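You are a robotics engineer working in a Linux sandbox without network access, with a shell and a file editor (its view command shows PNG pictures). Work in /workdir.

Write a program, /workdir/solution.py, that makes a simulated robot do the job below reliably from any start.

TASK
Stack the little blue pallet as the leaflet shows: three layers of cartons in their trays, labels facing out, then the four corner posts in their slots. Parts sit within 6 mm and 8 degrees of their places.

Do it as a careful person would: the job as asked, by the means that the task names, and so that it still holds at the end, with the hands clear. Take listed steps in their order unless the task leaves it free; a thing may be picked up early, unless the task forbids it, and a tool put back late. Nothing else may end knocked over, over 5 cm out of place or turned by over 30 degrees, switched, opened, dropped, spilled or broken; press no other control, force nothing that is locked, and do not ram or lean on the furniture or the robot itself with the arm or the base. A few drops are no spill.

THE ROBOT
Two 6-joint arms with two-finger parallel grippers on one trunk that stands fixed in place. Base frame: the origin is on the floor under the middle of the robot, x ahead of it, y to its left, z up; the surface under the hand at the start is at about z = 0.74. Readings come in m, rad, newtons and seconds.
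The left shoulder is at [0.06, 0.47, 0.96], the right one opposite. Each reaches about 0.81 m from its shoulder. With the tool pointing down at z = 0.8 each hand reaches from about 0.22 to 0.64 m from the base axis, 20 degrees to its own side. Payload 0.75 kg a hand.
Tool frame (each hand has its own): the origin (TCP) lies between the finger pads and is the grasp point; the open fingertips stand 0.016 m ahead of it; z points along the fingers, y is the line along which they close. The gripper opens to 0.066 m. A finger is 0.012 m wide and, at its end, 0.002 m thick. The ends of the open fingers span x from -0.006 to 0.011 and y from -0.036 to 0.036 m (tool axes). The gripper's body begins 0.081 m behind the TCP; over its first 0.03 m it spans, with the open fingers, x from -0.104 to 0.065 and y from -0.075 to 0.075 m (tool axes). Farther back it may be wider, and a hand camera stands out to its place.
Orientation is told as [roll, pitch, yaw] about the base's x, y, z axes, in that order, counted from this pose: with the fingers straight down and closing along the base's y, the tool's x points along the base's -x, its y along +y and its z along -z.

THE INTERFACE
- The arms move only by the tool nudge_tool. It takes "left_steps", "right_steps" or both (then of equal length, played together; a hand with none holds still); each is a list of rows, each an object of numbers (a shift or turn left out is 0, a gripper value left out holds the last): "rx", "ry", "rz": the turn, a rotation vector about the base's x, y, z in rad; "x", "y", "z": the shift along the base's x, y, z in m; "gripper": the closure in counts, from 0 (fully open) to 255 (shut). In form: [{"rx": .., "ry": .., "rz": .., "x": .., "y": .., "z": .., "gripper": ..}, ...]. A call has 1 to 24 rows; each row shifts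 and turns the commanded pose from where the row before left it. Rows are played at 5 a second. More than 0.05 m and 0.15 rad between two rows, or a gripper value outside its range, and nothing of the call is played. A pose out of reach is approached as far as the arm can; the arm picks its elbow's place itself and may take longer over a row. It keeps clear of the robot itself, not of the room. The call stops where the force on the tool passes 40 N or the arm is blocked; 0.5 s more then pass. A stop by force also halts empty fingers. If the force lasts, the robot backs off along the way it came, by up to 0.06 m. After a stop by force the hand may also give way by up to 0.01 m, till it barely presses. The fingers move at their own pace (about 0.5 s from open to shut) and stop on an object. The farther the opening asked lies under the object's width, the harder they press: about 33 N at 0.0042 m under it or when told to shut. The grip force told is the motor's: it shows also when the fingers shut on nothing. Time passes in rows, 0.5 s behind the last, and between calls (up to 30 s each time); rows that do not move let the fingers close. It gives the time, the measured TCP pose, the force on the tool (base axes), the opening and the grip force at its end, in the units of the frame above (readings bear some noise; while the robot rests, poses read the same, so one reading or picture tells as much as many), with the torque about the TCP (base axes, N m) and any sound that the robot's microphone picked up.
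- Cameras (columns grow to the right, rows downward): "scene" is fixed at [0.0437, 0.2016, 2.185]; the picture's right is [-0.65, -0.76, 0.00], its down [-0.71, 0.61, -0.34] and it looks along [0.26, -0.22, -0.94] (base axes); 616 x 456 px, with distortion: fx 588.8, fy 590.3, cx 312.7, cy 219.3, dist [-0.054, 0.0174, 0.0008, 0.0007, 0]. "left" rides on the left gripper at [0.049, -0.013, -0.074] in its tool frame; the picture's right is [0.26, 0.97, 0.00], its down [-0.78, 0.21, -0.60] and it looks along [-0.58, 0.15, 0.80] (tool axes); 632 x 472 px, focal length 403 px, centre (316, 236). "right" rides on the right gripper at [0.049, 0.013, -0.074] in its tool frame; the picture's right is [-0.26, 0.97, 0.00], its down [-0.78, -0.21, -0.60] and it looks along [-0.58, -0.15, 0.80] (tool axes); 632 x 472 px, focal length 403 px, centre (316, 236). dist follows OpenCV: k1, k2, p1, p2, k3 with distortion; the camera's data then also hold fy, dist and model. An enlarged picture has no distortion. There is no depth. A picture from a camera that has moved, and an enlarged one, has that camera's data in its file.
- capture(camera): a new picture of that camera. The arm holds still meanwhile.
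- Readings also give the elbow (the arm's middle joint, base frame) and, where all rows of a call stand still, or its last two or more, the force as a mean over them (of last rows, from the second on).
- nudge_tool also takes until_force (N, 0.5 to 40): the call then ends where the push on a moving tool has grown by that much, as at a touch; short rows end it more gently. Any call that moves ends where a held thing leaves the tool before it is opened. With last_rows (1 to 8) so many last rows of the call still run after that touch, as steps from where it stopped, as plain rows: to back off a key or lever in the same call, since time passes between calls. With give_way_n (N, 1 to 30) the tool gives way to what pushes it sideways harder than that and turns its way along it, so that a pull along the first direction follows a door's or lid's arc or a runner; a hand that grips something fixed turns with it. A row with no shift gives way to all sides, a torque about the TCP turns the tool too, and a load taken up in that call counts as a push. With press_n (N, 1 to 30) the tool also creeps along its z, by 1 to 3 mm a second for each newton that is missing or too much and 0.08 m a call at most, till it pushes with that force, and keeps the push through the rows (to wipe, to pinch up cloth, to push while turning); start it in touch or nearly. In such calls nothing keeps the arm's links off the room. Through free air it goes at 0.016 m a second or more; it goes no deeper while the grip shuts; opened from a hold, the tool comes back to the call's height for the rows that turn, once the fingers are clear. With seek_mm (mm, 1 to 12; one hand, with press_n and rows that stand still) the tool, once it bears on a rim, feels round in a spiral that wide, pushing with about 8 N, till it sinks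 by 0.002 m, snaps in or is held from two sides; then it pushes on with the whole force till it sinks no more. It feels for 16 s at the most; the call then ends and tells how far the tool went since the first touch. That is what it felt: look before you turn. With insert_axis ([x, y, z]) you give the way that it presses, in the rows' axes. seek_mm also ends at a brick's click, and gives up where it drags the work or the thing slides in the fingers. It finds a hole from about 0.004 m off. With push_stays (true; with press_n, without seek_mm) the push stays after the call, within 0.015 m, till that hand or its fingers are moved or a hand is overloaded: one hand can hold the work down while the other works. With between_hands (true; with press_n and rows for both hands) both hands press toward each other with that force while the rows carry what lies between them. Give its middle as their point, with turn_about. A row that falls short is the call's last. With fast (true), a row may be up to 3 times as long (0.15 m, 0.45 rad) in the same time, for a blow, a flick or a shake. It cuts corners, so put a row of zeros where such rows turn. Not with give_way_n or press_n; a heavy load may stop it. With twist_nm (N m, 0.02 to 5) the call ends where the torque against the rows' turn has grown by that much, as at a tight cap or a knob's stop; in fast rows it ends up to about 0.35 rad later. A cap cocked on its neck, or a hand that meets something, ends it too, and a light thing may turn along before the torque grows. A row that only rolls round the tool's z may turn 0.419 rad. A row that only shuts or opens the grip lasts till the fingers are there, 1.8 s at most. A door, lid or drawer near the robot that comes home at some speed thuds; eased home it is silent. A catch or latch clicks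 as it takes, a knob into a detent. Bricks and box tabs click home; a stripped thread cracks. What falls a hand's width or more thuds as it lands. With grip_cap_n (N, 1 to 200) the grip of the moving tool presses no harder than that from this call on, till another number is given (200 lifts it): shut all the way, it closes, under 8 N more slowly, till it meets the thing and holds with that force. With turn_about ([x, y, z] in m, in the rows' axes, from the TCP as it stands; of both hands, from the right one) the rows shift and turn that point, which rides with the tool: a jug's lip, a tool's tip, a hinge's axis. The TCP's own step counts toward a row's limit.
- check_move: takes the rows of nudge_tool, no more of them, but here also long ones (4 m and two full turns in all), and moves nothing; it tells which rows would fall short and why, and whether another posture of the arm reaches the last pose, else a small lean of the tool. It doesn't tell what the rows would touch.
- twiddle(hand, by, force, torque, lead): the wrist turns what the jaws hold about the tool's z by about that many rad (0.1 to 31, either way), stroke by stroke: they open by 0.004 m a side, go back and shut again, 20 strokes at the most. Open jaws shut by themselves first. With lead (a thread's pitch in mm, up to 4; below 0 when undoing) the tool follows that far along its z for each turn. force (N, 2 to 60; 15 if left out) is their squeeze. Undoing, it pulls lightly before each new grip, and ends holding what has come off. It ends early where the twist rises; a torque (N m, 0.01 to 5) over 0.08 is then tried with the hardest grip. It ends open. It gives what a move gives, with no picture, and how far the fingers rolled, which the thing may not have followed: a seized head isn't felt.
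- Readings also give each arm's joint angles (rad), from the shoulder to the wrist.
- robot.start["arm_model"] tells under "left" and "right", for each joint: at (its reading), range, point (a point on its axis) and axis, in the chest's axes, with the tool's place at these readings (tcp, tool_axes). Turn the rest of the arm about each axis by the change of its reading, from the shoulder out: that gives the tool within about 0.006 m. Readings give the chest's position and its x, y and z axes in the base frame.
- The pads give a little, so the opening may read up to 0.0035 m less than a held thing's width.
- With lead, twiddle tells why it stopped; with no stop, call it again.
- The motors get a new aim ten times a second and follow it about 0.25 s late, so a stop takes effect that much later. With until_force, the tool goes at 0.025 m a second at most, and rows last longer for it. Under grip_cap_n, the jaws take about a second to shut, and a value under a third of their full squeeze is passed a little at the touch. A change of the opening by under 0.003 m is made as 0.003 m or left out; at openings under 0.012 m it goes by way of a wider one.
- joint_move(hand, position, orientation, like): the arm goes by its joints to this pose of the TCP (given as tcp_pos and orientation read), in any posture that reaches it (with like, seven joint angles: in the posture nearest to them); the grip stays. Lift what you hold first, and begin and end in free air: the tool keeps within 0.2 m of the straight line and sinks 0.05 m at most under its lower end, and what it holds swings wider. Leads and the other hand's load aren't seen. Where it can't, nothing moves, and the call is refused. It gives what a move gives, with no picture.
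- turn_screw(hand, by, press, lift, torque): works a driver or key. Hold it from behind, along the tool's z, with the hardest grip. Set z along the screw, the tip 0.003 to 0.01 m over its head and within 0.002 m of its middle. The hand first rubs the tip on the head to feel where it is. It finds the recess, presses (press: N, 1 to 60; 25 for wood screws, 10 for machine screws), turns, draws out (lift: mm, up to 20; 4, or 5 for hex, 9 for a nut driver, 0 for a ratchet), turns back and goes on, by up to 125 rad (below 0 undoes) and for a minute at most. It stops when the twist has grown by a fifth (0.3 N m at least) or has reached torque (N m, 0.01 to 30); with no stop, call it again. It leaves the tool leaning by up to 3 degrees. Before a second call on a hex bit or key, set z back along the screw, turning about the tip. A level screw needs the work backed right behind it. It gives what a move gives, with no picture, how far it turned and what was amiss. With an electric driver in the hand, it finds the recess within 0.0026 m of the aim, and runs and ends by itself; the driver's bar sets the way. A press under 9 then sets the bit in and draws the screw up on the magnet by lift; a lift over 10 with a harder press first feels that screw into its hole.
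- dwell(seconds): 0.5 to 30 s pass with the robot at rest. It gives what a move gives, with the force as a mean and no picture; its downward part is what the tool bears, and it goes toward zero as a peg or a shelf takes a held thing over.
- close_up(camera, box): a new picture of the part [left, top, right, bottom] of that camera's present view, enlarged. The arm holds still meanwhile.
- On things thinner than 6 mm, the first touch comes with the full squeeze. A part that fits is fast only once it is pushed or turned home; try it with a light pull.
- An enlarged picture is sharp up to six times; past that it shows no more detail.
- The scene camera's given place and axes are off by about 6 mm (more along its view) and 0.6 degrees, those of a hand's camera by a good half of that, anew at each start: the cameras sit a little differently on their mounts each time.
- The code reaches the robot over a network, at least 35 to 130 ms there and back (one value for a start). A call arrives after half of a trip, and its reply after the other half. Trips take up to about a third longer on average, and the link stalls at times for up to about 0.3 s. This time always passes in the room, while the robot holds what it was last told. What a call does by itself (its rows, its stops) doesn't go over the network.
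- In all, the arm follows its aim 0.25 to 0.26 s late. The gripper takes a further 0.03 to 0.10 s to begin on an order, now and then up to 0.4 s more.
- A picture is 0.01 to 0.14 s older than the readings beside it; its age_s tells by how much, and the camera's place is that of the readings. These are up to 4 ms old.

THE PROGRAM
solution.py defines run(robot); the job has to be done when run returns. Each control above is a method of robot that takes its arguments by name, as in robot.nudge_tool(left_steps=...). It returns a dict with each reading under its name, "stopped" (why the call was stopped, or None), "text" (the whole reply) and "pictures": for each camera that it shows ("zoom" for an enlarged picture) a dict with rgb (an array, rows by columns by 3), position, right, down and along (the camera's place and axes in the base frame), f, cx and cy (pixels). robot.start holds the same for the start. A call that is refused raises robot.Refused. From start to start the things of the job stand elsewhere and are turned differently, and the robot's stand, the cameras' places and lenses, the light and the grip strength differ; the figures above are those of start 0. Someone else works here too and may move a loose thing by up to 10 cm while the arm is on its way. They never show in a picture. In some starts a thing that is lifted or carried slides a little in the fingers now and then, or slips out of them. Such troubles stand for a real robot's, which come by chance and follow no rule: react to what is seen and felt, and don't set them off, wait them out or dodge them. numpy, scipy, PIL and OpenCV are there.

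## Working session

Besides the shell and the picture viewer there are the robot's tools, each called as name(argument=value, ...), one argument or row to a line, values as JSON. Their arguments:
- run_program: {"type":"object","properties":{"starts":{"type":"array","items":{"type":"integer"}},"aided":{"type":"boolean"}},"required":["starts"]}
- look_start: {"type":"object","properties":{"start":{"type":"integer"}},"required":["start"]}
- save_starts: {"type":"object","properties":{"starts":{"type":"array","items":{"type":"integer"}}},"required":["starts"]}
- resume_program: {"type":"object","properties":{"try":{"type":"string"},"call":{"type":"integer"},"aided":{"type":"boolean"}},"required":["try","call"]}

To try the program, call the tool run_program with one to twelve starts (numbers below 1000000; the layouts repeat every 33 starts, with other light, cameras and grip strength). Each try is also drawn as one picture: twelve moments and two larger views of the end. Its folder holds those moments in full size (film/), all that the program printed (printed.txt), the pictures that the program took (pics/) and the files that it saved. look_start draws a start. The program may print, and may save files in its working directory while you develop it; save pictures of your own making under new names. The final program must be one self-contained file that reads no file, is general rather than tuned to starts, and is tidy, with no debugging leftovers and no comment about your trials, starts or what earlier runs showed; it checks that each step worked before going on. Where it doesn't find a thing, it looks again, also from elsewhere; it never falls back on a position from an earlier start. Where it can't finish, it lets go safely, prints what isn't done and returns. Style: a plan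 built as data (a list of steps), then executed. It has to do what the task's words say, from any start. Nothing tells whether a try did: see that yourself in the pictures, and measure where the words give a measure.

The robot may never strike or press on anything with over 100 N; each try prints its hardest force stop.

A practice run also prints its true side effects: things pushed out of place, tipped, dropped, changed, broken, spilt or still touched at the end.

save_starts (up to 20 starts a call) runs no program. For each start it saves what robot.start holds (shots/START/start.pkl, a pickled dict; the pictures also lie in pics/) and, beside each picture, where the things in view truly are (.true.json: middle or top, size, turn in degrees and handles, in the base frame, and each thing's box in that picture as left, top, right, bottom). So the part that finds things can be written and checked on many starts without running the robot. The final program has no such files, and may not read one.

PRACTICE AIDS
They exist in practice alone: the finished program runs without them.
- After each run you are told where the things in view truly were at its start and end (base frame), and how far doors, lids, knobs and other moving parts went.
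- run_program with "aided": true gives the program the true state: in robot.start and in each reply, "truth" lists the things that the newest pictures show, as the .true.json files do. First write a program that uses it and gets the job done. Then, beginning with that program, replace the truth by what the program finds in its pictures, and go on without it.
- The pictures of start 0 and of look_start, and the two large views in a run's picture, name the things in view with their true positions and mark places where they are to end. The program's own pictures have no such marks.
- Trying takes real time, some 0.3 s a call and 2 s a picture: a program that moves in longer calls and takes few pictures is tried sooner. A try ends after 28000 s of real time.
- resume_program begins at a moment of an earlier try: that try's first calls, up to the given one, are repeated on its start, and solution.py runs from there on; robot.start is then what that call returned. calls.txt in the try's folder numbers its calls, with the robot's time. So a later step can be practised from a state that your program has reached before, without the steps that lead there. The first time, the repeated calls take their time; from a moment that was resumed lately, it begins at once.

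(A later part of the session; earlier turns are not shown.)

```bash
cd /workdir; cat src/03_belief.py src/04_vision.py
```

```text
# ---------------------------------------------------------------- the estimate

def doubt(across, up, tip, yaw):
    """Standard deviations of a pose, from mm and degrees."""
    return np.array([across * MM, across * MM, up * MM, tip * DEG, tip * DEG, yaw * DEG])


class Belief:
    """An iterated Kalman filter over poses, six numbers to a node."""

    def __init__(self):
        self.nodes, self.covariance = [], np.zeros((0, 0))

    def add(self, node):
        self.nodes.append(node)
        self.covariance = np.pad(self.covariance, (0, 6))
        return slice(len(self.covariance) - 6, len(self.covariance))

    def sensitivity(self, camera, body):
        """How the body seems to move, in its own axes, with each number of the estimate."""
        return adjoint(inverse(body.pose())) @ (body.jacobian() - camera.jacobian())

    def spread(self, camera, body):
        sensitivity = self.sensitivity(camera, body)
        return sensitivity @ self.covariance @ sensitivity.T

    def update(self, camera, body, seen, information, pull):
        """Takes in a body's pose in the camera frame, with the weight and pull of the edges there."""
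        total = np.zeros(len(self.covariance))
        for _ in range(3):
            sensitivity = self.sensitivity(camera, body)
            miss = twist_of(inverse(body.pose()) @ camera.pose() @ seen) + sensitivity @ total
            shared = self.covariance @ sensitivity.T
            gain = shared @ inverse(np.eye(6) + information @ sensitivity @ shared)
            step = gain @ (information @ miss + pull) - total
            total += step
            for node in self.nodes:
                node.correct(step[node.slot])
        self.covariance -= gain @ information @ shared.T
        self.covariance = (self.covariance + self.covariance.T) / 2


class Node:
    """An uncertain pose, given in the frame of its parent (None: the base frame)."""

    def __init__(self, belief, parent, local, deviation):
        self.belief, self.slot = belief, belief.add(self)
        self.attach(parent, local, deviation)

    def attach(self, parent, local, deviation):
        self.parent, self.local = parent, local
        self.belief.covariance[self.slot, :] = self.belief.covariance[:, self.slot] = 0
        self.loosen(deviation)

    def loosen(self, deviation):
        self.belief.covariance[self.slot, self.slot] += np.diag(np.square(deviation))

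    def pose(self):
        return self.local if self.parent is None else self.parent.pose() @ self.local

    def own_twists(self):
        return adjoint(self.pose())

    def jacobian(self):
        jacobian = np.zeros((6, len(self.belief.covariance))) if self.parent is None else self.parent.jacobian()
        jacobian[:, self.slot] = self.own_twists()
        return jacobian

    def correct(self, step):
        if step.any():
            self.local = self.local @ displace(step)


class Body(Node):
    """A part. For a carton, `label` is the evidence that its label is on the +y side rather than -y."""

    def __init__(self, belief, kind, parent, local, deviation):
        super().__init__(belief, parent, local, deviation)
        self.kind, self.label = kind, 0.0
        self.lost, self.searched, self.misses = False, False, 0

    @property
    def shape(self):
        return SHAPES[self.kind]

    def centre(self):
        return carry(self.pose(), self.shape.corners()).mean(0)

    def nearest_twin(self, pose):
        """Of the poses that look like this one, that which is turned least from the body's own."""
        period = 2 * np.pi / self.shape.symmetry
        twist = heading(inverse(self.pose()) @ pose)
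        return pose @ turn(Z, wrap(twist, period) - twist)


# ---------------------------------------------------------------- pictures

OPPONENT = np.array([[1 / 3, 1 / 3, 1 / 3], [2.0, -2.0, 0.0], [1.2, 1.2, -2.4]])
CHROMA = np.array([[1.0, -1.0, 0.0], [0.5, 0.5, -1.0], [1 / 3, 1 / 3, 1 / 3]])
Samples = namedtuple("Samples", "points tangents contrast strength weight length")
Match = namedtuple("Match", "pose information pull share support length surprise")


def camera_pose(picture):
    axes = np.array([picture["right"], picture["down"], picture["along"]]).T
    return compose(Rotation.from_matrix(axes).as_matrix(), picture["position"])


def convincing(match):
    return match is not None and match.share > 0.55 and match.support > 0.2 and match.length > 0.04


class View:
    """One undistorted picture, taken by a camera that is a node of the estimate."""

    def __init__(self, picture, camera):
        self.camera, self.rgb = camera, np.asarray(picture["rgb"])
        self.focal, self.middle = picture["f"], np.array([picture["cx"], picture["cy"]]) - 0.5
        self.size = np.array(self.rgb.shape[1::-1])
        self.light = cv2.GaussianBlur((self.rgb.astype(np.float32) + 12) ** 2, (0, 0), 0.6)
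        self.hidden = np.zeros(self.rgb.shape[:2], np.uint8)
        self.random = np.random.default_rng(0)
        self.tints = self.colours = None

    def project(self, points):
        local = carry(inverse(self.camera.pose()), points)
        return self.middle + self.focal * local[..., :2] / np.maximum(local[..., 2:], 1e-3), local[..., 2]

    def rays(self, pixels):
        return np.c_[(pixels - self.middle) / self.focal, np.ones(len(pixels))] @ self.camera.pose()[:3, :3].T

    def lookup(self, image, pixels):
        index = np.clip(np.rint(pixels), 0, self.size - 1).astype(int)
        return image[index[..., 1], index[..., 0]]

    def shows(self, pixels):
        inside = ((pixels > 3) & (pixels < self.size - 4)).all(-1)
        return inside & (self.lookup(self.hidden, pixels) == 0)

    def in_sight(self, points, scene):
        pixels, depth = self.project(points)
        met = cast(self.camera.pose()[:3, 3], self.rays(pixels), scene)[0]
        return self.shows(pixels) & (met > depth - 3 * MM)

    def hide_hull(self, points, margin):
        pixels, depth = self.project(points)
        hull = cv2.convexHull(np.clip(pixels[depth > 0.004], -9000, 9000).astype(np.int32))
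        cv2.fillConvexPoly(self.hidden, hull, 1)
        cv2.polylines(self.hidden, [hull], True, 1, 2 * margin)

    def hide_balls(self, points, radii):
        for pixel, depth, radius in zip(*self.project(points), radii):
            if depth > 0.05 and np.abs(pixel).max() < 5000:
                cv2.circle(self.hidden, (int(pixel[0]), int(pixel[1])), int(self.focal * radius / depth), 1, -1)

    # Edges

    def edge_samples(self, shape, pose, others):
        """Points on those edges of a shape that should show, with the contrast expected across them."""
        ends = self.project(carry(pose, shape.edges.reshape(-1, 3)))[0].reshape(-1, 2, 2)
        lengths = np.minimum(norm(ends[:, 1] - ends[:, 0], axis=1), 600)
        counts = (lengths / max(6.0, lengths.sum() / 600)).astype(int)
        if counts.sum() < 8:
            return None
        edge = np.repeat(np.arange(len(counts)), counts)
        part = (np.arange(len(edge)) - (np.cumsum(counts) - counts)[edge] + 0.5) / counts[edge]
        span = shape.edges[edge, 1] - shape.edges[edge, 0]
        points, tangents = shape.edges[edge, 0] + part[:, None] * span, span / norm(span, axis=1, keepdims=True)
        pixels, normals, _, depth = self.linearise(points, tangents, pose)
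        rays = self.rays(np.vstack([pixels + 0.3 * normals, pixels - 0.3 * normals]))
        met, colour = cast(self.camera.pose()[:3, 3], rays, others + [(shape, pose)])
        contrast = np.subtract(*np.split(colour @ OPPONENT.T, 2))
        strength = norm(contrast, axis=1)
        keep = (self.shows(pixels) & (depth > 0.02) & (strength > 0.15)
                & (np.abs(np.minimum(*np.split(met, 2)) - depth) < MM + 0.006 * depth))
        if keep.sum() < 8:
            return None
        bias = 0.3 ** 2 + (0.25 * MM * self.focal / depth[keep]) ** 2
        weight = 1 / (0.4 ** 2 + bias * np.bincount(edge[keep])[edge[keep]] / 2)
        return Samples(points[keep], tangents[keep], contrast[keep] / strength[keep, None], strength[keep],
                       weight, (norm(span, axis=1) / counts[edge])[keep])

    def linearise(self, points, tangents, pose):
        """Pixels and normals of edge points, and their travel along the normal for a twist of the body."""
        relative = inverse(self.camera.pose()) @ pose
        local, along = carry(relative, points), tangents @ relative[:3, :3].T
        depth = np.maximum(local[:, 2:], 1e-3)
        slope = local[:, :2] / depth
        direction = along[:, :2] - slope * along[:, 2:]
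        normals = direction[:, ::-1] * [1, -1] / (norm(direction, axis=1, keepdims=True) + 1e-9)
        push = (np.c_[normals, -(normals * slope).sum(1)] * self.focal / depth) @ relative[:3, :3]
        return self.middle + self.focal * slope, normals, np.c_[push, np.cross(points, push)], local[:, 2]

    def gradients(self, samples, pixels, normals, reach, step):
        """The expected kind of contrast at offsets from -reach to reach across each edge point."""
        offsets = np.arange(-reach - 1, reach + 1.01, step)
        line = pixels[:, None] + offsets[None, :, None] * normals[:, None]
        light = 0
        for aside in (-1.5, 0, 1.5):
            at = (line + aside * normals[:, None, ::-1] * [-1, 1]).astype(np.float32)
            light = light + cv2.remap(self.light, at, None, cv2.INTER_LINEAR, borderMode=cv2.BORDER_REPLICATE)
        light = light / light.mean(1, keepdims=True) if step < 1 else np.log(light)
        gap = round(2 / step)
        return np.einsum("ntc,nc->nt", light[:, gap:] - light[:, :-gap], samples.contrast @ OPPONENT) / 2

    def search(self, samples, pose, spread, reach):
        """The twist within a spread that lays most edge points on edges, by the cross-entropy method."""
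        pixels, normals, travel, _ = self.linearise(samples.points, samples.tangents, pose)
        slope = self.gradients(samples, pixels, normals, reach, 1)
        score = np.clip(slope / (np.abs(slope) + 0.15 * samples.strength[:, None] + 0.03), 0, 1).astype(np.float32)
        slack = 1 + 2 * (reach // 25)
        score = cv2.GaussianBlur(cv2.dilate(score, np.ones((1, slack))), (0, 1), 0.6 + reach / 30)
        score *= (np.sqrt(samples.weight) / np.sqrt(samples.weight).sum())[:, None]
        best, root, prior, rows = np.zeros(6), np.linalg.cholesky(spread) * 1.2, inverse(spread), np.arange(len(score))
        for _ in range(5):
            twists = best + np.vstack([np.zeros(6), self.random.standard_normal((60 * reach + 200, 6)) @ root.T])
            columns = np.clip(np.rint(twists @ travel.T).astype(int) + reach, 0, 2 * reach)
            merit = 80 * score[rows, columns].sum(1) - 0.5 * (twists @ prior * twists).sum(1)
            elite = twists[np.argsort(-merit)[:25]]
            best, root = elite[0], np.linalg.cholesky(0.7 * np.cov(elite.T) + 1e-4 * spread)
        return best

    def match(self, shape, expected, spread, others, guess=None, max_reach=60):
        """Fits a shape near its expected pose or, within the same spread, near a rough guess."""
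        pose, scope = expected, spread
        if guess is not None:
            sight = carry(inverse(guess), self.camera.pose()[None, :3, 3])[0]
            weight = np.diag([1, 1, 1, 0, 0, (5 * MM / (6 * DEG)) ** 2]) / (5 * MM) ** 2
            weight[:3, :3] -= np.outer(sight, sight) / (norm(sight) * 5 * MM) ** 2
            scope = inverse(inverse(spread) + weight)
            away = twist_of(inverse(guess) @ expected)
            pose = guess @ displace(away - scope @ weight @ away)
        for _ in range(3):
            samples = self.edge_samples(shape, pose, others)
            if samples is None:
                return None
            travel = self.linearise(samples.points, samples.tangents, pose)[2]
            reach = int(3 * np.sqrt(np.percentile((travel @ scope * travel).sum(1), 90)))
            if reach > 1.5 * max_reach:
                return None
            if reach <= 3:
                break
            pose = pose @ displace(self.search(samples, pose, scope, min(reach, max_reach)))
            scope = inverse(inverse(scope) + travel.T @ travel / len(travel) / (reach / 14) ** 2)
        return self.refine(shape, pose, expected, inverse(spread), samples, others)

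    def refine(self, shape, pose, expected, prior, samples, others):
        for reach in (4, 3, 2.5):
            if reach == 3:
                samples = self.edge_samples(shape, pose, others) or samples
            pixels, normals, travel, depth = self.linearise(samples.points, samples.tangents, pose)
            slope = self.gradients(samples, pixels, normals, reach, 0.5)
            peak, rows = np.clip(slope.argmax(1), 1, slope.shape[1] - 2), np.arange(len(slope))
            before, top, after = (slope[rows, peak + k] for k in (-1, 0, 1))
            fraction = np.clip(0.5 * (before - after) / np.minimum(before - 2 * top + after, -1e-6), -1, 1)
            offset = (peak + fraction) / 2 - reach
            found = (top > 0.04 + 0.05 * samples.strength) & (np.abs(offset) < reach - 0.5)
            slack = np.hypot(0.6, 0.25 * MM * self.focal / depth)
            away, step = twist_of(inverse(expected) @ pose), np.zeros(6)
            for _ in range(5):
                weighted = travel.T * (found * samples.weight / (1 + ((offset - travel @ step) / slack) ** 2))
                step = np.linalg.solve(weighted @ travel + prior, weighted @ offset - prior @ away)
            pose = pose @ displace(step)
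        rest = offset - travel @ step
        agree = found & (np.abs(rest) < 2 * slack)
        floor = np.diag(doubt(1, 1, 1, 1) ** -2)
        held, possible = ((travel.T * samples.weight * chosen) @ travel + floor for chosen in (agree, 1))
        share = (np.sqrt(samples.weight) * agree).sum() / np.sqrt(samples.weight).sum()
        return Match(pose, weighted @ travel, weighted @ rest, share, eigh(held, possible, eigvals_only=True)[0],
                     samples.length.sum(), (away + step) @ prior @ (away + step))

    # Colours

    def mat_tint(self):
        """The commonest colour where the mat should be, as red-green, yellow-blue and brightness."""
        pixels = self.project(grid(np.arange(0.28, 0.7, 0.006), np.arange(-0.55, 0.55, 0.006), (TABLE,)))[0]
        light = self.lookup(self.light, pixels[self.shows(pixels)])
        tints = np.log(light[light.max(1) > 60 ** 2]) / 2 @ CHROMA.T
        tints = tints[np.abs(tints[:, 1] - np.median(tints[:, 1])) < 0.15]
        return np.median(tints[tints[:, 0] < np.percentile(tints[:, 0], 10) + 0.08], axis=0)

    def classify(self, mat):
        self.tints = np.log(self.light) / 2 @ CHROMA.T - mat
        red, yellow, bright = np.moveaxis(self.tints, -1, 0)
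        glare = self.rgb.min(2) > 225
        card = (yellow > 0.23) & (red > 0.15) & ~glare
        lemon = red - 0.2 < 0.35 * yellow
        self.colours = {"white": glare | (red > 0.1) & (np.abs(yellow - 0.02) < 0.2) & (bright > -0.45),
                        "card": card, "brown": card & ~lemon, "yellow": card & lemon,
                        "blue": (yellow < -0.28) & (red < 0.1), "mat": (np.abs(red) < 0.1) & (np.abs(yellow) < 0.2)}

    def probe_scores(self, probes, poses):
        shares, seen = [], 0
        for colour, present, points in probes:
            pixels = self.project(carry(poses, points))[0]
            shown = self.shows(pixels)
            hits = shown & (self.lookup(self.colours[colour], pixels) == present)
            shares.append((hits.sum(1) + 0.3) / (shown.sum(1) + 0.5))
            seen = seen + shown.mean(1) / len(probes)
        return np.where(seen > 0.6, 0.7 * np.mean(shares, 0) + 0.3 * np.min(shares, 0), 0)

    def detect(self, kind, area=MAT, least=0.68):
        """Rough poses of everything on the table that has the colours of this kind, best first."""
        shape = SHAPES[kind]
        pitch = 4 * MM if kind in CARTONS else 6 * MM
        places = grid(*(np.arange(low, high, pitch) for low, high in area), (TABLE,))
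        colour, _, points = shape.probes[0]
        hub = np.array([0, 0, points[:, Z].mean()])
        crowd = cv2.blur(self.colours[colour].astype(np.float32), (9, 9))
        ring = hub + carry(turn(Z, np.arange(4) * QUARTER), (points.mean(0) - hub)[None])[:, 0] * (kind == "pallet")
        pixels = self.project(places[:, None] + ring)[0]
        places = places[(self.shows(pixels) & (self.lookup(crowd, pixels) > 0.2)).sum(1) >= 2]
        yaws = np.arange(-21, 22, 3) if kind == "leaflet" else np.arange(0, 360 / shape.symmetry, 7.5)
        found = []
        for yaw in yaws * DEG:
            poses = upright(places[:, X], places[:, Y], yaw)
            poses = poses[self.probe_scores(shape.probes[:1] + shape.probes[-1:], poses) > 0.3]
            found += [pair for pair in zip(self.probe_scores(shape.probes, poses), poses) if pair[0] > least]
        chosen = []
        for _, pose in sorted(found, key=lambda pair: -pair[0]):
            if all(apart(pose, other) > 0.04 for other in chosen):
                chosen.append(pose)
        return chosen

    def label_evidence(self, pose, scene):
        """Positive if the label shows on the +y side of a carton or is missing from its -y side."""
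        eye = carry(inverse(pose), self.camera.pose()[None, :3, 3])[0] - [0, 0, 20 * MM]
        side = np.sign(eye[Y])
        facing = (abs(eye[Y]) - 22 * MM) / norm(eye)
        height = facing * 24 * MM * self.focal / norm(eye)
        if facing < 0.2 or height < 5:
            return 0.0
        yellows = []
        for along in (np.linspace(-15, 15, 7), (-35, -31, -27, 27, 31, 35)):
            points = carry(pose, grid(along, (22 * side,), (13, 18, 23, 28)) * MM)
            points = points[self.in_sight(points, scene)]
            if len(points) < 9:
                return 0.0
            yellows.append(np.median(self.lookup(self.tints[..., 1], self.project(points)[0])))
        middle, flank = yellows
        if flank < 0.25 or 0.55 < middle / flank < 0.8:
            return 0.0
        return side * min(height / 10, 2.0) * (1 if middle / flank < 0.8 else -1)
```

```bash
cd /workdir; cat src/05_arm.py src/06_cell.py
```

```text
# ---------------------------------------------------------------- moving a soft arm

SAG = np.array([[0, -0.2, -0.5, 0, -0.1, 0], [0, -0.11, 0, 0, 0, 0]]) * DEG
FRICTION = np.array([[0.13, 0.35, 0.42, 0.13, 0.12, 0.14], [0, 0.06, 0, 0, 0, 0]]) * DEG
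ROW_SHIFT, ROW_TURN, CALL_ROWS = 0.049, 0.148, 24
BRISK, CAREFUL, GENTLE = 0.044, 0.018, 0.007
PARKED = np.array([-0.68, -0.27, 1.81, 0, 1.61, 0])
DRAWN_IN = np.array([0.7, -1.0, 2.4, 0, 1.4, 0])


class Arm(Node):
    """An arm: its node holds the offsets between the joints' readings and their true angles.

    Its parent is the true place of the shoulder; the camera's mount and what it holds are its children.
    """

    def __init__(self, belief, robot, hand):
        self.robot, self.hand, self.offsets = robot, hand, np.zeros(6)
        shoulder = Node(belief, None, SHOULDERS[hand], doubt(5, 3, 0.35, 0.2))
        super().__init__(belief, shoulder, None, np.full(6, 2.2 * DEG))
        self.mount = Node(belief, self, camera_mount(hand), doubt(4, 4, 0.4, 0.4))
        self.camera = Node(belief, self.mount, shift(), doubt(0.15, 0.15, 0.03, 0.03))
        self.read(robot.start)
        self.aim, self.adrift = tool_pose(hand, self.reading), True
        self.extra_lag = np.zeros((2, 6))
        self.held, self.mat_tint = None, None

    def joints(self):
        return self.reading + self.offsets

    def frames(self, joints):
        return link_frames(self.hand, joints, self.parent.local)

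    def pose(self):
        return self.frames(self.joints())[-1]

    def own_twists(self):
        return np.array([adjoint(frame)[:, 3 + axis] * (HANDS[self.hand] if axis == Z else 1)
                         for frame, (axis, _) in zip(self.frames(self.joints()), JOINTS)]).T

    def correct(self, step):
        self.offsets = self.offsets + step

    def solve(self, tools, reach=REACH):
        """True joint angles for tool poses, and which of the poses can be reached."""
        joints, span = solve_joints(self.hand, SHOULDERS[self.hand] @ inverse(self.parent.local) @ tools)
        return joints, (span < reach) & ((joints > JOINT_LOW) & (joints < JOINT_HIGH)).all(-1)

    def reach(self, tool):
        joints, reached = self.solve(tool, FULL_STRETCH)
        if not reached:
            raise Setback(f"a pose is out of the {self.hand} arm's reach")
        return joints

    def balls(self, joints, opening, load=None):
        """Centres and radii of balls that cover the arm and a load, given as points in the tool frame."""
        frames = self.frames(joints)
        points = np.vstack([*finger_points(opening)] + ([] if load is None else [load]))
        hand = np.vstack([np.c_[points, np.zeros(len(points))], hand_balls(self.hand)])
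        link = grid((0,), (0,), np.linspace(0, 0.3, 7))
        centres = [carry(frames[-1], hand[:, :3]), carry(frames[1], link), carry(frames[2], link)]
        return np.concatenate(centres, -2), np.r_[hand[:, 3], np.full(2 * len(link), 0.042)]

    def load(self):
        return None if self.held is None else carry(self.held.local, OUTLINES[self.held.kind])

    def read(self, reply):
        rotation = Rotation.from_euler("xyz", reply[self.hand + "_orientation"]).as_matrix()
        self.reading = solve_joints(self.hand, compose(rotation, reply[self.hand + "_tcp_pos"]) @ DOWN)[0]
        self.opening = reply[self.hand + "_finger_gap"]

    def lag(self, reading, direction):
        """How far the motors' aim must lead the joints, for directions of travel from -1 to 1."""
        frames, shoulder = link_frames(self.hand, reading), SHOULDERS[self.hand]
        torque = 8 * apart(frames[2], shoulder) + 12 * apart(frames[3], shoulder)
        terms = np.stack([np.ones_like(torque), torque], -1)
        learned = (self.extra_lag[0] * (1 - direction) + self.extra_lag[1] * (1 + direction)) / 2
        return terms @ SAG + terms @ FRICTION * direction + learned

    def play(self, aims, opening=None):
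        rows = []
        for aim in aims:
            move = aim[:3, 3] - self.aim[:3, 3]
            spin = Rotation.from_matrix(aim[:3, :3] @ self.aim[:3, :3].T).as_rotvec()
            parts = int(max(norm(move) / ROW_SHIFT, norm(spin) / ROW_TURN)) + 1
            values = np.round(np.r_[move, spin] / parts, 9).tolist()
            rows += [dict(zip(("x", "y", "z", "rx", "ry", "rz"), values)) for _ in range(parts)]
            self.aim = aim
        if opening is not None:
            rows = rows or [{}]
            rows[0]["gripper"] = 255 if opening == 0 else float(np.clip((66.2 - opening / MM) / 0.26, 0, 255))
        calls = -(-len(rows) // CALL_ROWS)
        for part in np.array_split(np.array(rows), calls):
            reply = self.robot.nudge_tool(**{self.hand + "_steps": list(part)})
            self.read(reply)
            if reply["stopped"]:
                self.aim = tool_pose(self.hand, self.reading)
                raise Setback(f"the {self.hand} arm was stopped: {reply['stopped']}")

    def grip(self, opening):
        self.play([], opening)

    def follow(self, waypoints, pace=BRISK, opening=None, free=True):
        """Goes through true joint angles, leading each joint by its lag, and relaxes at the end."""
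        corners = np.vstack([self.reading, np.reshape(waypoints, (-1, 6)) - self.offsets])
        fine = np.vstack([np.linspace(a, b, 8, endpoint=False) for a, b in zip(corners, corners[1:])] + [corners[-1]])
        tools = tool_pose(self.hand, fine)
        turns = Rotation.from_matrix(tools[1:, :3, :3] @ tools[:-1, :3, :3].transpose(0, 2, 1)).magnitude()
        effort = np.maximum(norm(np.diff(tools[:, :3, 3], axis=0), axis=1), turns * ROW_SHIFT / ROW_TURN) / pace
        progress = np.r_[0, np.cumsum(effort + 1e-9)]
        speeds = [0.6] + [1] * int(np.ceil(progress[-1] - 1.3)) + [0.5, 0.2] if progress[-1] > 0.5 else [1]
        marks = np.cumsum(speeds) / np.sum(speeds) * progress[-1]
        path = np.array([np.interp(marks, progress, joint) for joint in fine.T]).T
        directions = [np.zeros(6)]
        for move in np.diff(np.vstack([self.reading, path]), axis=0):
            directions.append(np.clip(directions[-1] + move / (0.08 * DEG), -1, 1))
        last = directions[-1]
        path, directions = np.vstack([path, path[-1], path[-1]]), np.array(directions[1:] + [last, 0 * last])
        self.play(tool_pose(self.hand, path + self.lag(path, directions)), opening)
        if free and not self.adrift:
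            short = np.clip(path[-1] - self.reading, -0.7 * DEG, 0.7 * DEG)
            self.extra_lag = np.clip(self.extra_lag + 0.3 * short * [last < -0.99, last > 0.99], -2 * DEG, 2 * DEG)

    def anchor(self):
        """In free air, makes the commanded pose known again."""
        reading = self.reading + self.lag(self.reading, 0)
        self.aim = tool_pose(self.hand, reading)
        angles = Rotation.from_matrix((self.aim @ DOWN)[:3, :3]).as_euler("xyz")
        try:
            self.read(self.robot.joint_move(hand=self.hand, position=self.aim[:3, 3].tolist(),
                                            orientation=angles.tolist(), like=np.insert(reading, 2, 0).tolist()))
            self.adrift = False
        except self.robot.Refused:
            self.aim = tool_pose(self.hand, self.reading)

    def glide(self, tools, pace=CAREFUL, opening=None, free=True):
        """Goes in straight lines through tool poses."""
        corners = [self.pose(), *np.reshape(tools, (-1, 4, 4))]
        for tool in corners[1:]:
            self.reach(tool)
        line = np.concatenate([between(a, b, 3) for a, b in zip(corners, corners[1:])])
        self.follow(self.solve(line)[0], pace, opening, free)

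    def miss(self, tool, points):
        return norm(carry(self.pose(), points) - carry(tool, points), axis=1).max()

    def settle(self, tool, tolerance, points=FINGERTIP[None], tries=4):
        """Corrects the pose until points of the tool frame are within a tolerance of their places."""
        for _ in range(tries):
            if self.miss(tool, points) < tolerance:
                break
            self.glide(tool)
        return self.miss(tool, points)

    def photograph(self, box=None):
        if box is None:
            picture = self.robot.capture(camera=self.hand)["pictures"][self.hand]
        else:
            picture = self.robot.close_up(camera=self.hand, box=box)["pictures"]["zoom"]
        rotation = (camera_pose(picture) @ inverse(camera_mount(self.hand)))[:3, :3]
        self.reading = solve_joints(self.hand, compose(rotation, tool_pose(self.hand, self.reading)[:3, 3]))[0]
        self.loosen(np.full(6, 0.02 * DEG))
        self.camera.attach(self.mount, shift(), doubt(0.15, 0.15, 0.03, 0.03))
        view = View(picture, self.camera)
        for finger in finger_points(self.opening):
            view.hide_hull(carry(self.pose(), finger), 10)
        self.mat_tint = view.mat_tint() if self.mat_tint is None else self.mat_tint
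        view.classify(self.mat_tint)
        return view


# ---------------------------------------------------------------- the cell: what is where, and how to get there

ON_TABLE = doubt(2, 0.3, 0.15, 2)
ANYWHERE = doubt(60, 0.3, 0.15, 20)
DISTURBED = doubt(4, 0.3, 0.3, 4)
LABEL_SURE = 1.0
RISES = np.array([[0, -1, 0, 0, 0.8, 0], [0, -1, 0, 0, 0, 0], [0, -1, 0.8, 0, 0.2, 0]])


def post_seat(corner, inset, floor):
    return turn(Z, corner * QUARTER) @ shift(inset * MM, inset * MM, floor * MM)


def around(body, radius=0.14):
    return [(middle - radius, middle + radius) for middle in body.centre()[:2]]


class Cell:
    """The arms, the cameras and the parts, with the means to look at them and travel among them."""

    def __init__(self, robot):
        self.robot, self.belief = robot, Belief()
        self.arms = {hand: Arm(self.belief, robot, hand) for hand in HANDS}
        self.scene_picture, self.mat_tint = robot.start["pictures"]["scene"], None
        self.overhead = Node(self.belief, None, camera_pose(self.scene_picture), doubt(7, 14, 0.7, 0.7))
        self.bodies = [Body(self.belief, kind, None, shift(), ANYWHERE)
                       for kind, count in INVENTORY.items() for _ in range(count)]
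        for body in self.bodies:
            body.lost = True
        self.pallet, self.leaflet, self.rack = self.bodies[:3]
        self.bodies += [Body(self.belief, "post", self.rack, post_seat(corner, 41, RACK_FLOOR), doubt(1.2, 0.5, 1, 4))
                        for corner in range(4)]

    def present(self, without=()):
        return [body for body in self.bodies
                if not body.lost and not getattr(body.parent, "lost", False) and body not in without]

    def missing(self):
        return [body for body in self.bodies if body.lost]

    def load(self):
        return [body for body in self.present() if body.parent is self.pallet]

    def scene(self, without=()):
        return [(body.shape, body.pose()) for body in self.present(without)]

    def obstacles(self, without=(), extra=()):
        return Obstacles(self.scene([*without, *(arm.held for arm in self.arms.values())]) + list(extra))

    # Seeing

    def match(self, view, body, guess=None, max_reach=60):
        spread = self.belief.spread(view.camera, body) + np.diag(doubt(0.2, 0.2, 0.15, 0.15) ** 2)
        return view.match(body.shape, body.pose(), spread, self.scene([body]), guess, max_reach)

    def accept(self, view, body, match):
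        seen = inverse(view.camera.pose()) @ match.pose
        if match.surprise > 30:
            body.loosen(np.abs(twist_of(inverse(body.pose()) @ match.pose)) * [1, 1, 0.3, 0.3, 0.3, 1])
        temper = inverse(np.eye(6) + match.information @ np.diag(doubt(0.12, 0.15, 0.12, 0.08) ** 2))
        self.belief.update(view.camera, body, seen, temper @ match.information, temper @ match.pull)
        body.misses = 0

    def measure(self, view, body, guess=None, max_reach=60):
        """Corrects the estimate by one body; False if it is plainly not there, None if that can't be told."""
        match = self.match(view, body, guess, max_reach)
        if convincing(match):
            self.accept(view, body, match)
            return True
        return False if match is not None and match.length > 0.15 and match.share < 0.4 else None

    def guesses(self, view, kind, area, ignored=(), least=0.68):
        """Rough poses of things of a kind on the table that no known body accounts for."""
        others = [other for other in self.present(ignored) if other.parent is None]
        return [guess for guess in view.detect(kind, area, least)
                if all(apart(guess, other.pose()) > 0.042 + 0.03 * (other.kind not in CARTONS) for other in others)]

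    def confirm(self, view, body):
        """Measures a body that matters now, allowing for a poorly known camera or a small push."""
        if self.measure(view, body, max_reach=90):
            return True
        if body.parent is None:
            guesses = self.guesses(view, body.kind, around(body, 0.07), [body], 0.5)
            if guesses and self.measure(view, body, body.nearest_twin(guesses[0])):
                return True
        body.loosen(DISTURBED)
        return bool(self.measure(view, body, max_reach=90))

    def study(self, view, done=()):
        """Measures everything else that the picture shows, and reads the labels in it."""
        eye, measured = view.camera.pose()[:3, 3], list(done)
        for body in sorted(self.present(done), key=lambda b: (b is not self.pallet, norm(b.centre() - eye))):
            pixels, depth = view.project(carry(body.pose(), OUTLINES[body.kind]))
            if np.mean(view.shows(pixels) & (depth > 0)) > 0.2 and not isinstance(body.parent, Arm):
                outcome = self.measure(view, body, max_reach=16)
                measured += [body] * bool(outcome)
                body.misses += outcome is False
                body.lost = body.misses > 1 and body.parent is None and body.kind in ("tray", *CARTONS)
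        for body in measured:
            if body.kind in CARTONS:
                body.label += view.label_evidence(body.pose(), self.scene())
        self.discover(view)

    def discover(self, view):
        """Looks for whatever is lost."""
        for kind in INVENTORY:
            lost = [body for body in self.missing() if body.kind == kind]
            for guess in self.guesses(view, kind, MAT) if lost else []:
                body = min(lost, key=lambda b: apart(b.pose(), guess), default=None)
                if body is not None and self.adopt(view, body, guess):
                    lost.remove(body)

    def adopt(self, view, body, guess):
        """Tries a rough pose for a lost body and keeps it if the edges agree."""
        last, best = body.pose(), None
        quarters = (0, 1) if body is self.pallet and not any(b.parent is body for b in self.bodies) else (0,)
        guesses = [body.nearest_twin(guess) @ turn(Z, k * QUARTER) for k in quarters]
        body.lost = False
        for guess in guesses:
            body.attach(None, guess, ANYWHERE)
            match = self.match(view, body, guess, 90)
            if convincing(match) and match.share > 0.62 and (best is None or match.share > best.share):
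                best = match
        body.attach(None, last if best is None else flattened(best.pose), ANYWHERE)
        if best is None:
            body.lost = True
        else:
            self.accept(view, body, best)
            body.label = view.label_evidence(body.pose(), self.scene()) if body.kind in CARTONS else 0.0
        return not body.lost

    def overhead_view(self, area):
        whole = View(self.scene_picture, self.overhead)
        pixels = whole.project(grid(*area, (TABLE, TABLE + 0.1)))[0]
        box = np.r_[np.clip(pixels.min(0), 0, whole.size - 40), np.clip(pixels.max(0), 40, whole.size)]
        view = View(self.robot.close_up(camera="scene", box=box.astype(int).tolist())["pictures"]["zoom"], self.overhead)
        for arm in self.arms.values():
            centres, radii = arm.balls(arm.joints(), arm.opening)
            view.hide_balls(centres, radii + 0.018)
        self.mat_tint = view.mat_tint() if self.mat_tint is None else self.mat_tint
        view.classify(self.mat_tint)
        return view

    def look(self, arm, body=None):
        """Takes a picture with a hand's camera; tells whether a body is where it was thought to be."""
        view = arm.photograph()
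        found = body is not None and self.confirm(view, body)
        self.study(view, [body] * found)
        return found

    # Travelling

    def clearance(self, arm, joints, obstacles):
        return obstacles.clearance(*arm.balls(joints, arm.opening, arm.load()))

    def route(self, arm, goal):
        """The lowest way, straight in the joints but for a rise at either end, that keeps clear of everything."""
        obstacles, start = self.obstacles(), arm.joints()
        wanted = min(0.025, 0.8 * self.clearance(arm, np.array([start, goal]), obstacles).min())
        ends = []
        for end in (start, goal):
            ends.append([(0, end, 1.0)])
            for lift, (k, rise) in itertools.product((0.1, 0.2, 0.35, 0.55), enumerate(RISES)):
                via = np.clip(end + lift * rise, JOINT_LOW, JOINT_HIGH)
                room = self.clearance(arm, np.linspace(end, via, 7), obstacles).min()
                ends[-1] += [(lift + 0.15 * k, via, room - wanted)] * int(room > wanted)
        best = -np.inf, None
        for first, last in sorted(itertools.product(*ends), key=lambda pair: pair[0][0] + pair[1][0])[:120]:
            room = self.clearance(arm, np.linspace(first[1], last[1], 30), obstacles)
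            margin = min(room.min() - wanted, room[4:-4].min() - min(0.025, 2 * wanted))
            best = max(best, (margin, [first[1], last[1], goal]), key=lambda pair: pair[0])
            if margin >= 0:
                break
        if best[0] + wanted < min(0.002, wanted - 0.002):
            raise Setback(f"the {arm.hand} arm finds no clear way")
        return best[1]

    def travel(self, arm, goal, opening=None):
        for other in self.arms.values():
            if other is not arm:
                self.park(other)
        self.drive(arm, goal, opening)

    def drive(self, arm, goal, opening=None):
        arm.follow(self.route(arm, goal), BRISK, opening)
        if arm.adrift and arm.held is None and arm.pose()[Z, 3] > 0.97:
            arm.anchor()

    def park(self, arm, posture=PARKED):
        if np.abs(arm.joints() - posture).max() > 0.15:
            self.drive(arm, posture)

    def viewpoint(self, arm, point, distance, sides=None):
        """Joint angles from which a point shows between the fingers, if possible from one of some directions."""
        sight = np.array([-0.4, -0.11 * HANDS[arm.hand], 0.91])
        tools = np.array([fingers_at((0, 0, 0), *angles) for angles in
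                          grid(np.arange(0, 360, 20), (-40, -20, 0, 20, 40), (-25, 0, 25)) * DEG])
        lines = tools[:, :3, :3] @ sight
        tools[:, :3, 3] = point - distance * lines - tools[:, :3, :3] @ arm.mount.local[:3, 3]
        joints, reached = arm.solve(tools)
        astray = np.arccos(np.clip((-lines @ np.transpose([(0, 0, 1)] if sides is None else sides)).max(1), -1, 1))
        cost = astray + 0.2 * np.abs(joints - arm.joints()).max(1) + 0.3 * np.arccos(np.clip(-tools[:, 2, 2], -1, 1))
        obstacles, scene = self.obstacles(), self.scene([arm.held])
        for k in [k for k in np.argsort(cost) if reached[k]]:
            free = cast(point - distance * lines[k], lines[k][None], scene)[0][0] > distance - 0.045
            if free and self.clearance(arm, joints[k], obstacles) > 0.035:
                return joints[k]
        return None

    def face(self, arm, point, distance, sides=None):
        """Brings a hand's camera to look at a point; tells whether there was a way."""
        for stretch in (1, 1.3, 1.7, 2.2):
            joints = self.viewpoint(arm, point, distance * stretch, sides)
            if joints is not None:
                self.travel(arm, joints, None if arm.held else WIDE_OPEN)
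                return True
        return False

    def inspect(self, arm, body, distance=0.24, sides=None):
        return self.face(arm, body.centre(), distance, sides) and self.look(arm, body)

    def nearer_arm(self, body):
        return self.arms["left" if body.centre()[Y] > 0 else "right"]

    # Taking stock

    def survey_from_above(self):
        for posture in (PARKED, DRAWN_IN):
            for arm in self.arms.values():
                self.park(arm, posture)
            for area in (((0.22, 1.0), (-0.66, 0.66)), ((0.24, 0.84), (-0.3, 0.3)),
                         ((0.24, 0.84), (-0.68, -0.08)), ((0.24, 0.84), (0.08, 0.68))):
                self.study(self.overhead_view(area))
            if not self.missing():
                break

    def sweep(self):
        """Looks over the whole mat with the hands' cameras for as long as something is lost."""
        for distance, y, x in grid((0.4, 0.28), (-0.08, -0.3, -0.52, 0.1, 0.3, 0.5), (0.38, 0.62)):
            arm = self.arms["left" if y > 0 else "right"]
            if self.missing() and self.face(arm, np.array([x, y, TABLE]), distance):
                self.look(arm)

    def search(self):
        """Looks for what is lost: near its last place, then from above, then all over."""
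        for body in self.missing():
            arm = self.nearer_arm(body)
            if body.lost and self.face(arm, np.r_[body.centre()[:2], TABLE + 0.02], 0.33):
                self.look(arm)
        if self.missing():
            self.survey_from_above()
            self.sweep()
        for body in self.bodies:
            body.searched = body.lost

    def calibrate(self, arm):
        """Learns an arm's errors from several views of the pallet and of the larger things on its side."""
        marks = [body for body in self.present() if body.kind in ("pallet", "tray", "rack")
                 and (body is self.pallet or self.nearer_arm(body) is arm)]
        marks.sort(key=lambda body: body is self.rack)
        if not any(self.inspect(arm, body, 0.38) for body in marks):
            return False
        for k, body in enumerate(marks + marks[:1]):
            bearing = (2.2 * k + 1.6) * HANDS[arm.hand]
            self.inspect(arm, body, 0.28, [(0.5 * np.cos(bearing), 0.5 * np.sin(bearing), 0.87)])
        return True

    def read_label(self, carton):
        for distance, up in ((0.22, 0.7), (0.3, 0.8), (0.2, 0.55)):
            if abs(carton.label) >= LABEL_SURE or carton.lost:
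                break
            across = np.sqrt(1 - up ** 2) * carton.pose()[:3, Y]
            self.inspect(self.nearer_arm(carton), carton, distance, [across + [0, 0, up], -across + [0, 0, up]])
        return abs(carton.label) >= LABEL_SURE
```

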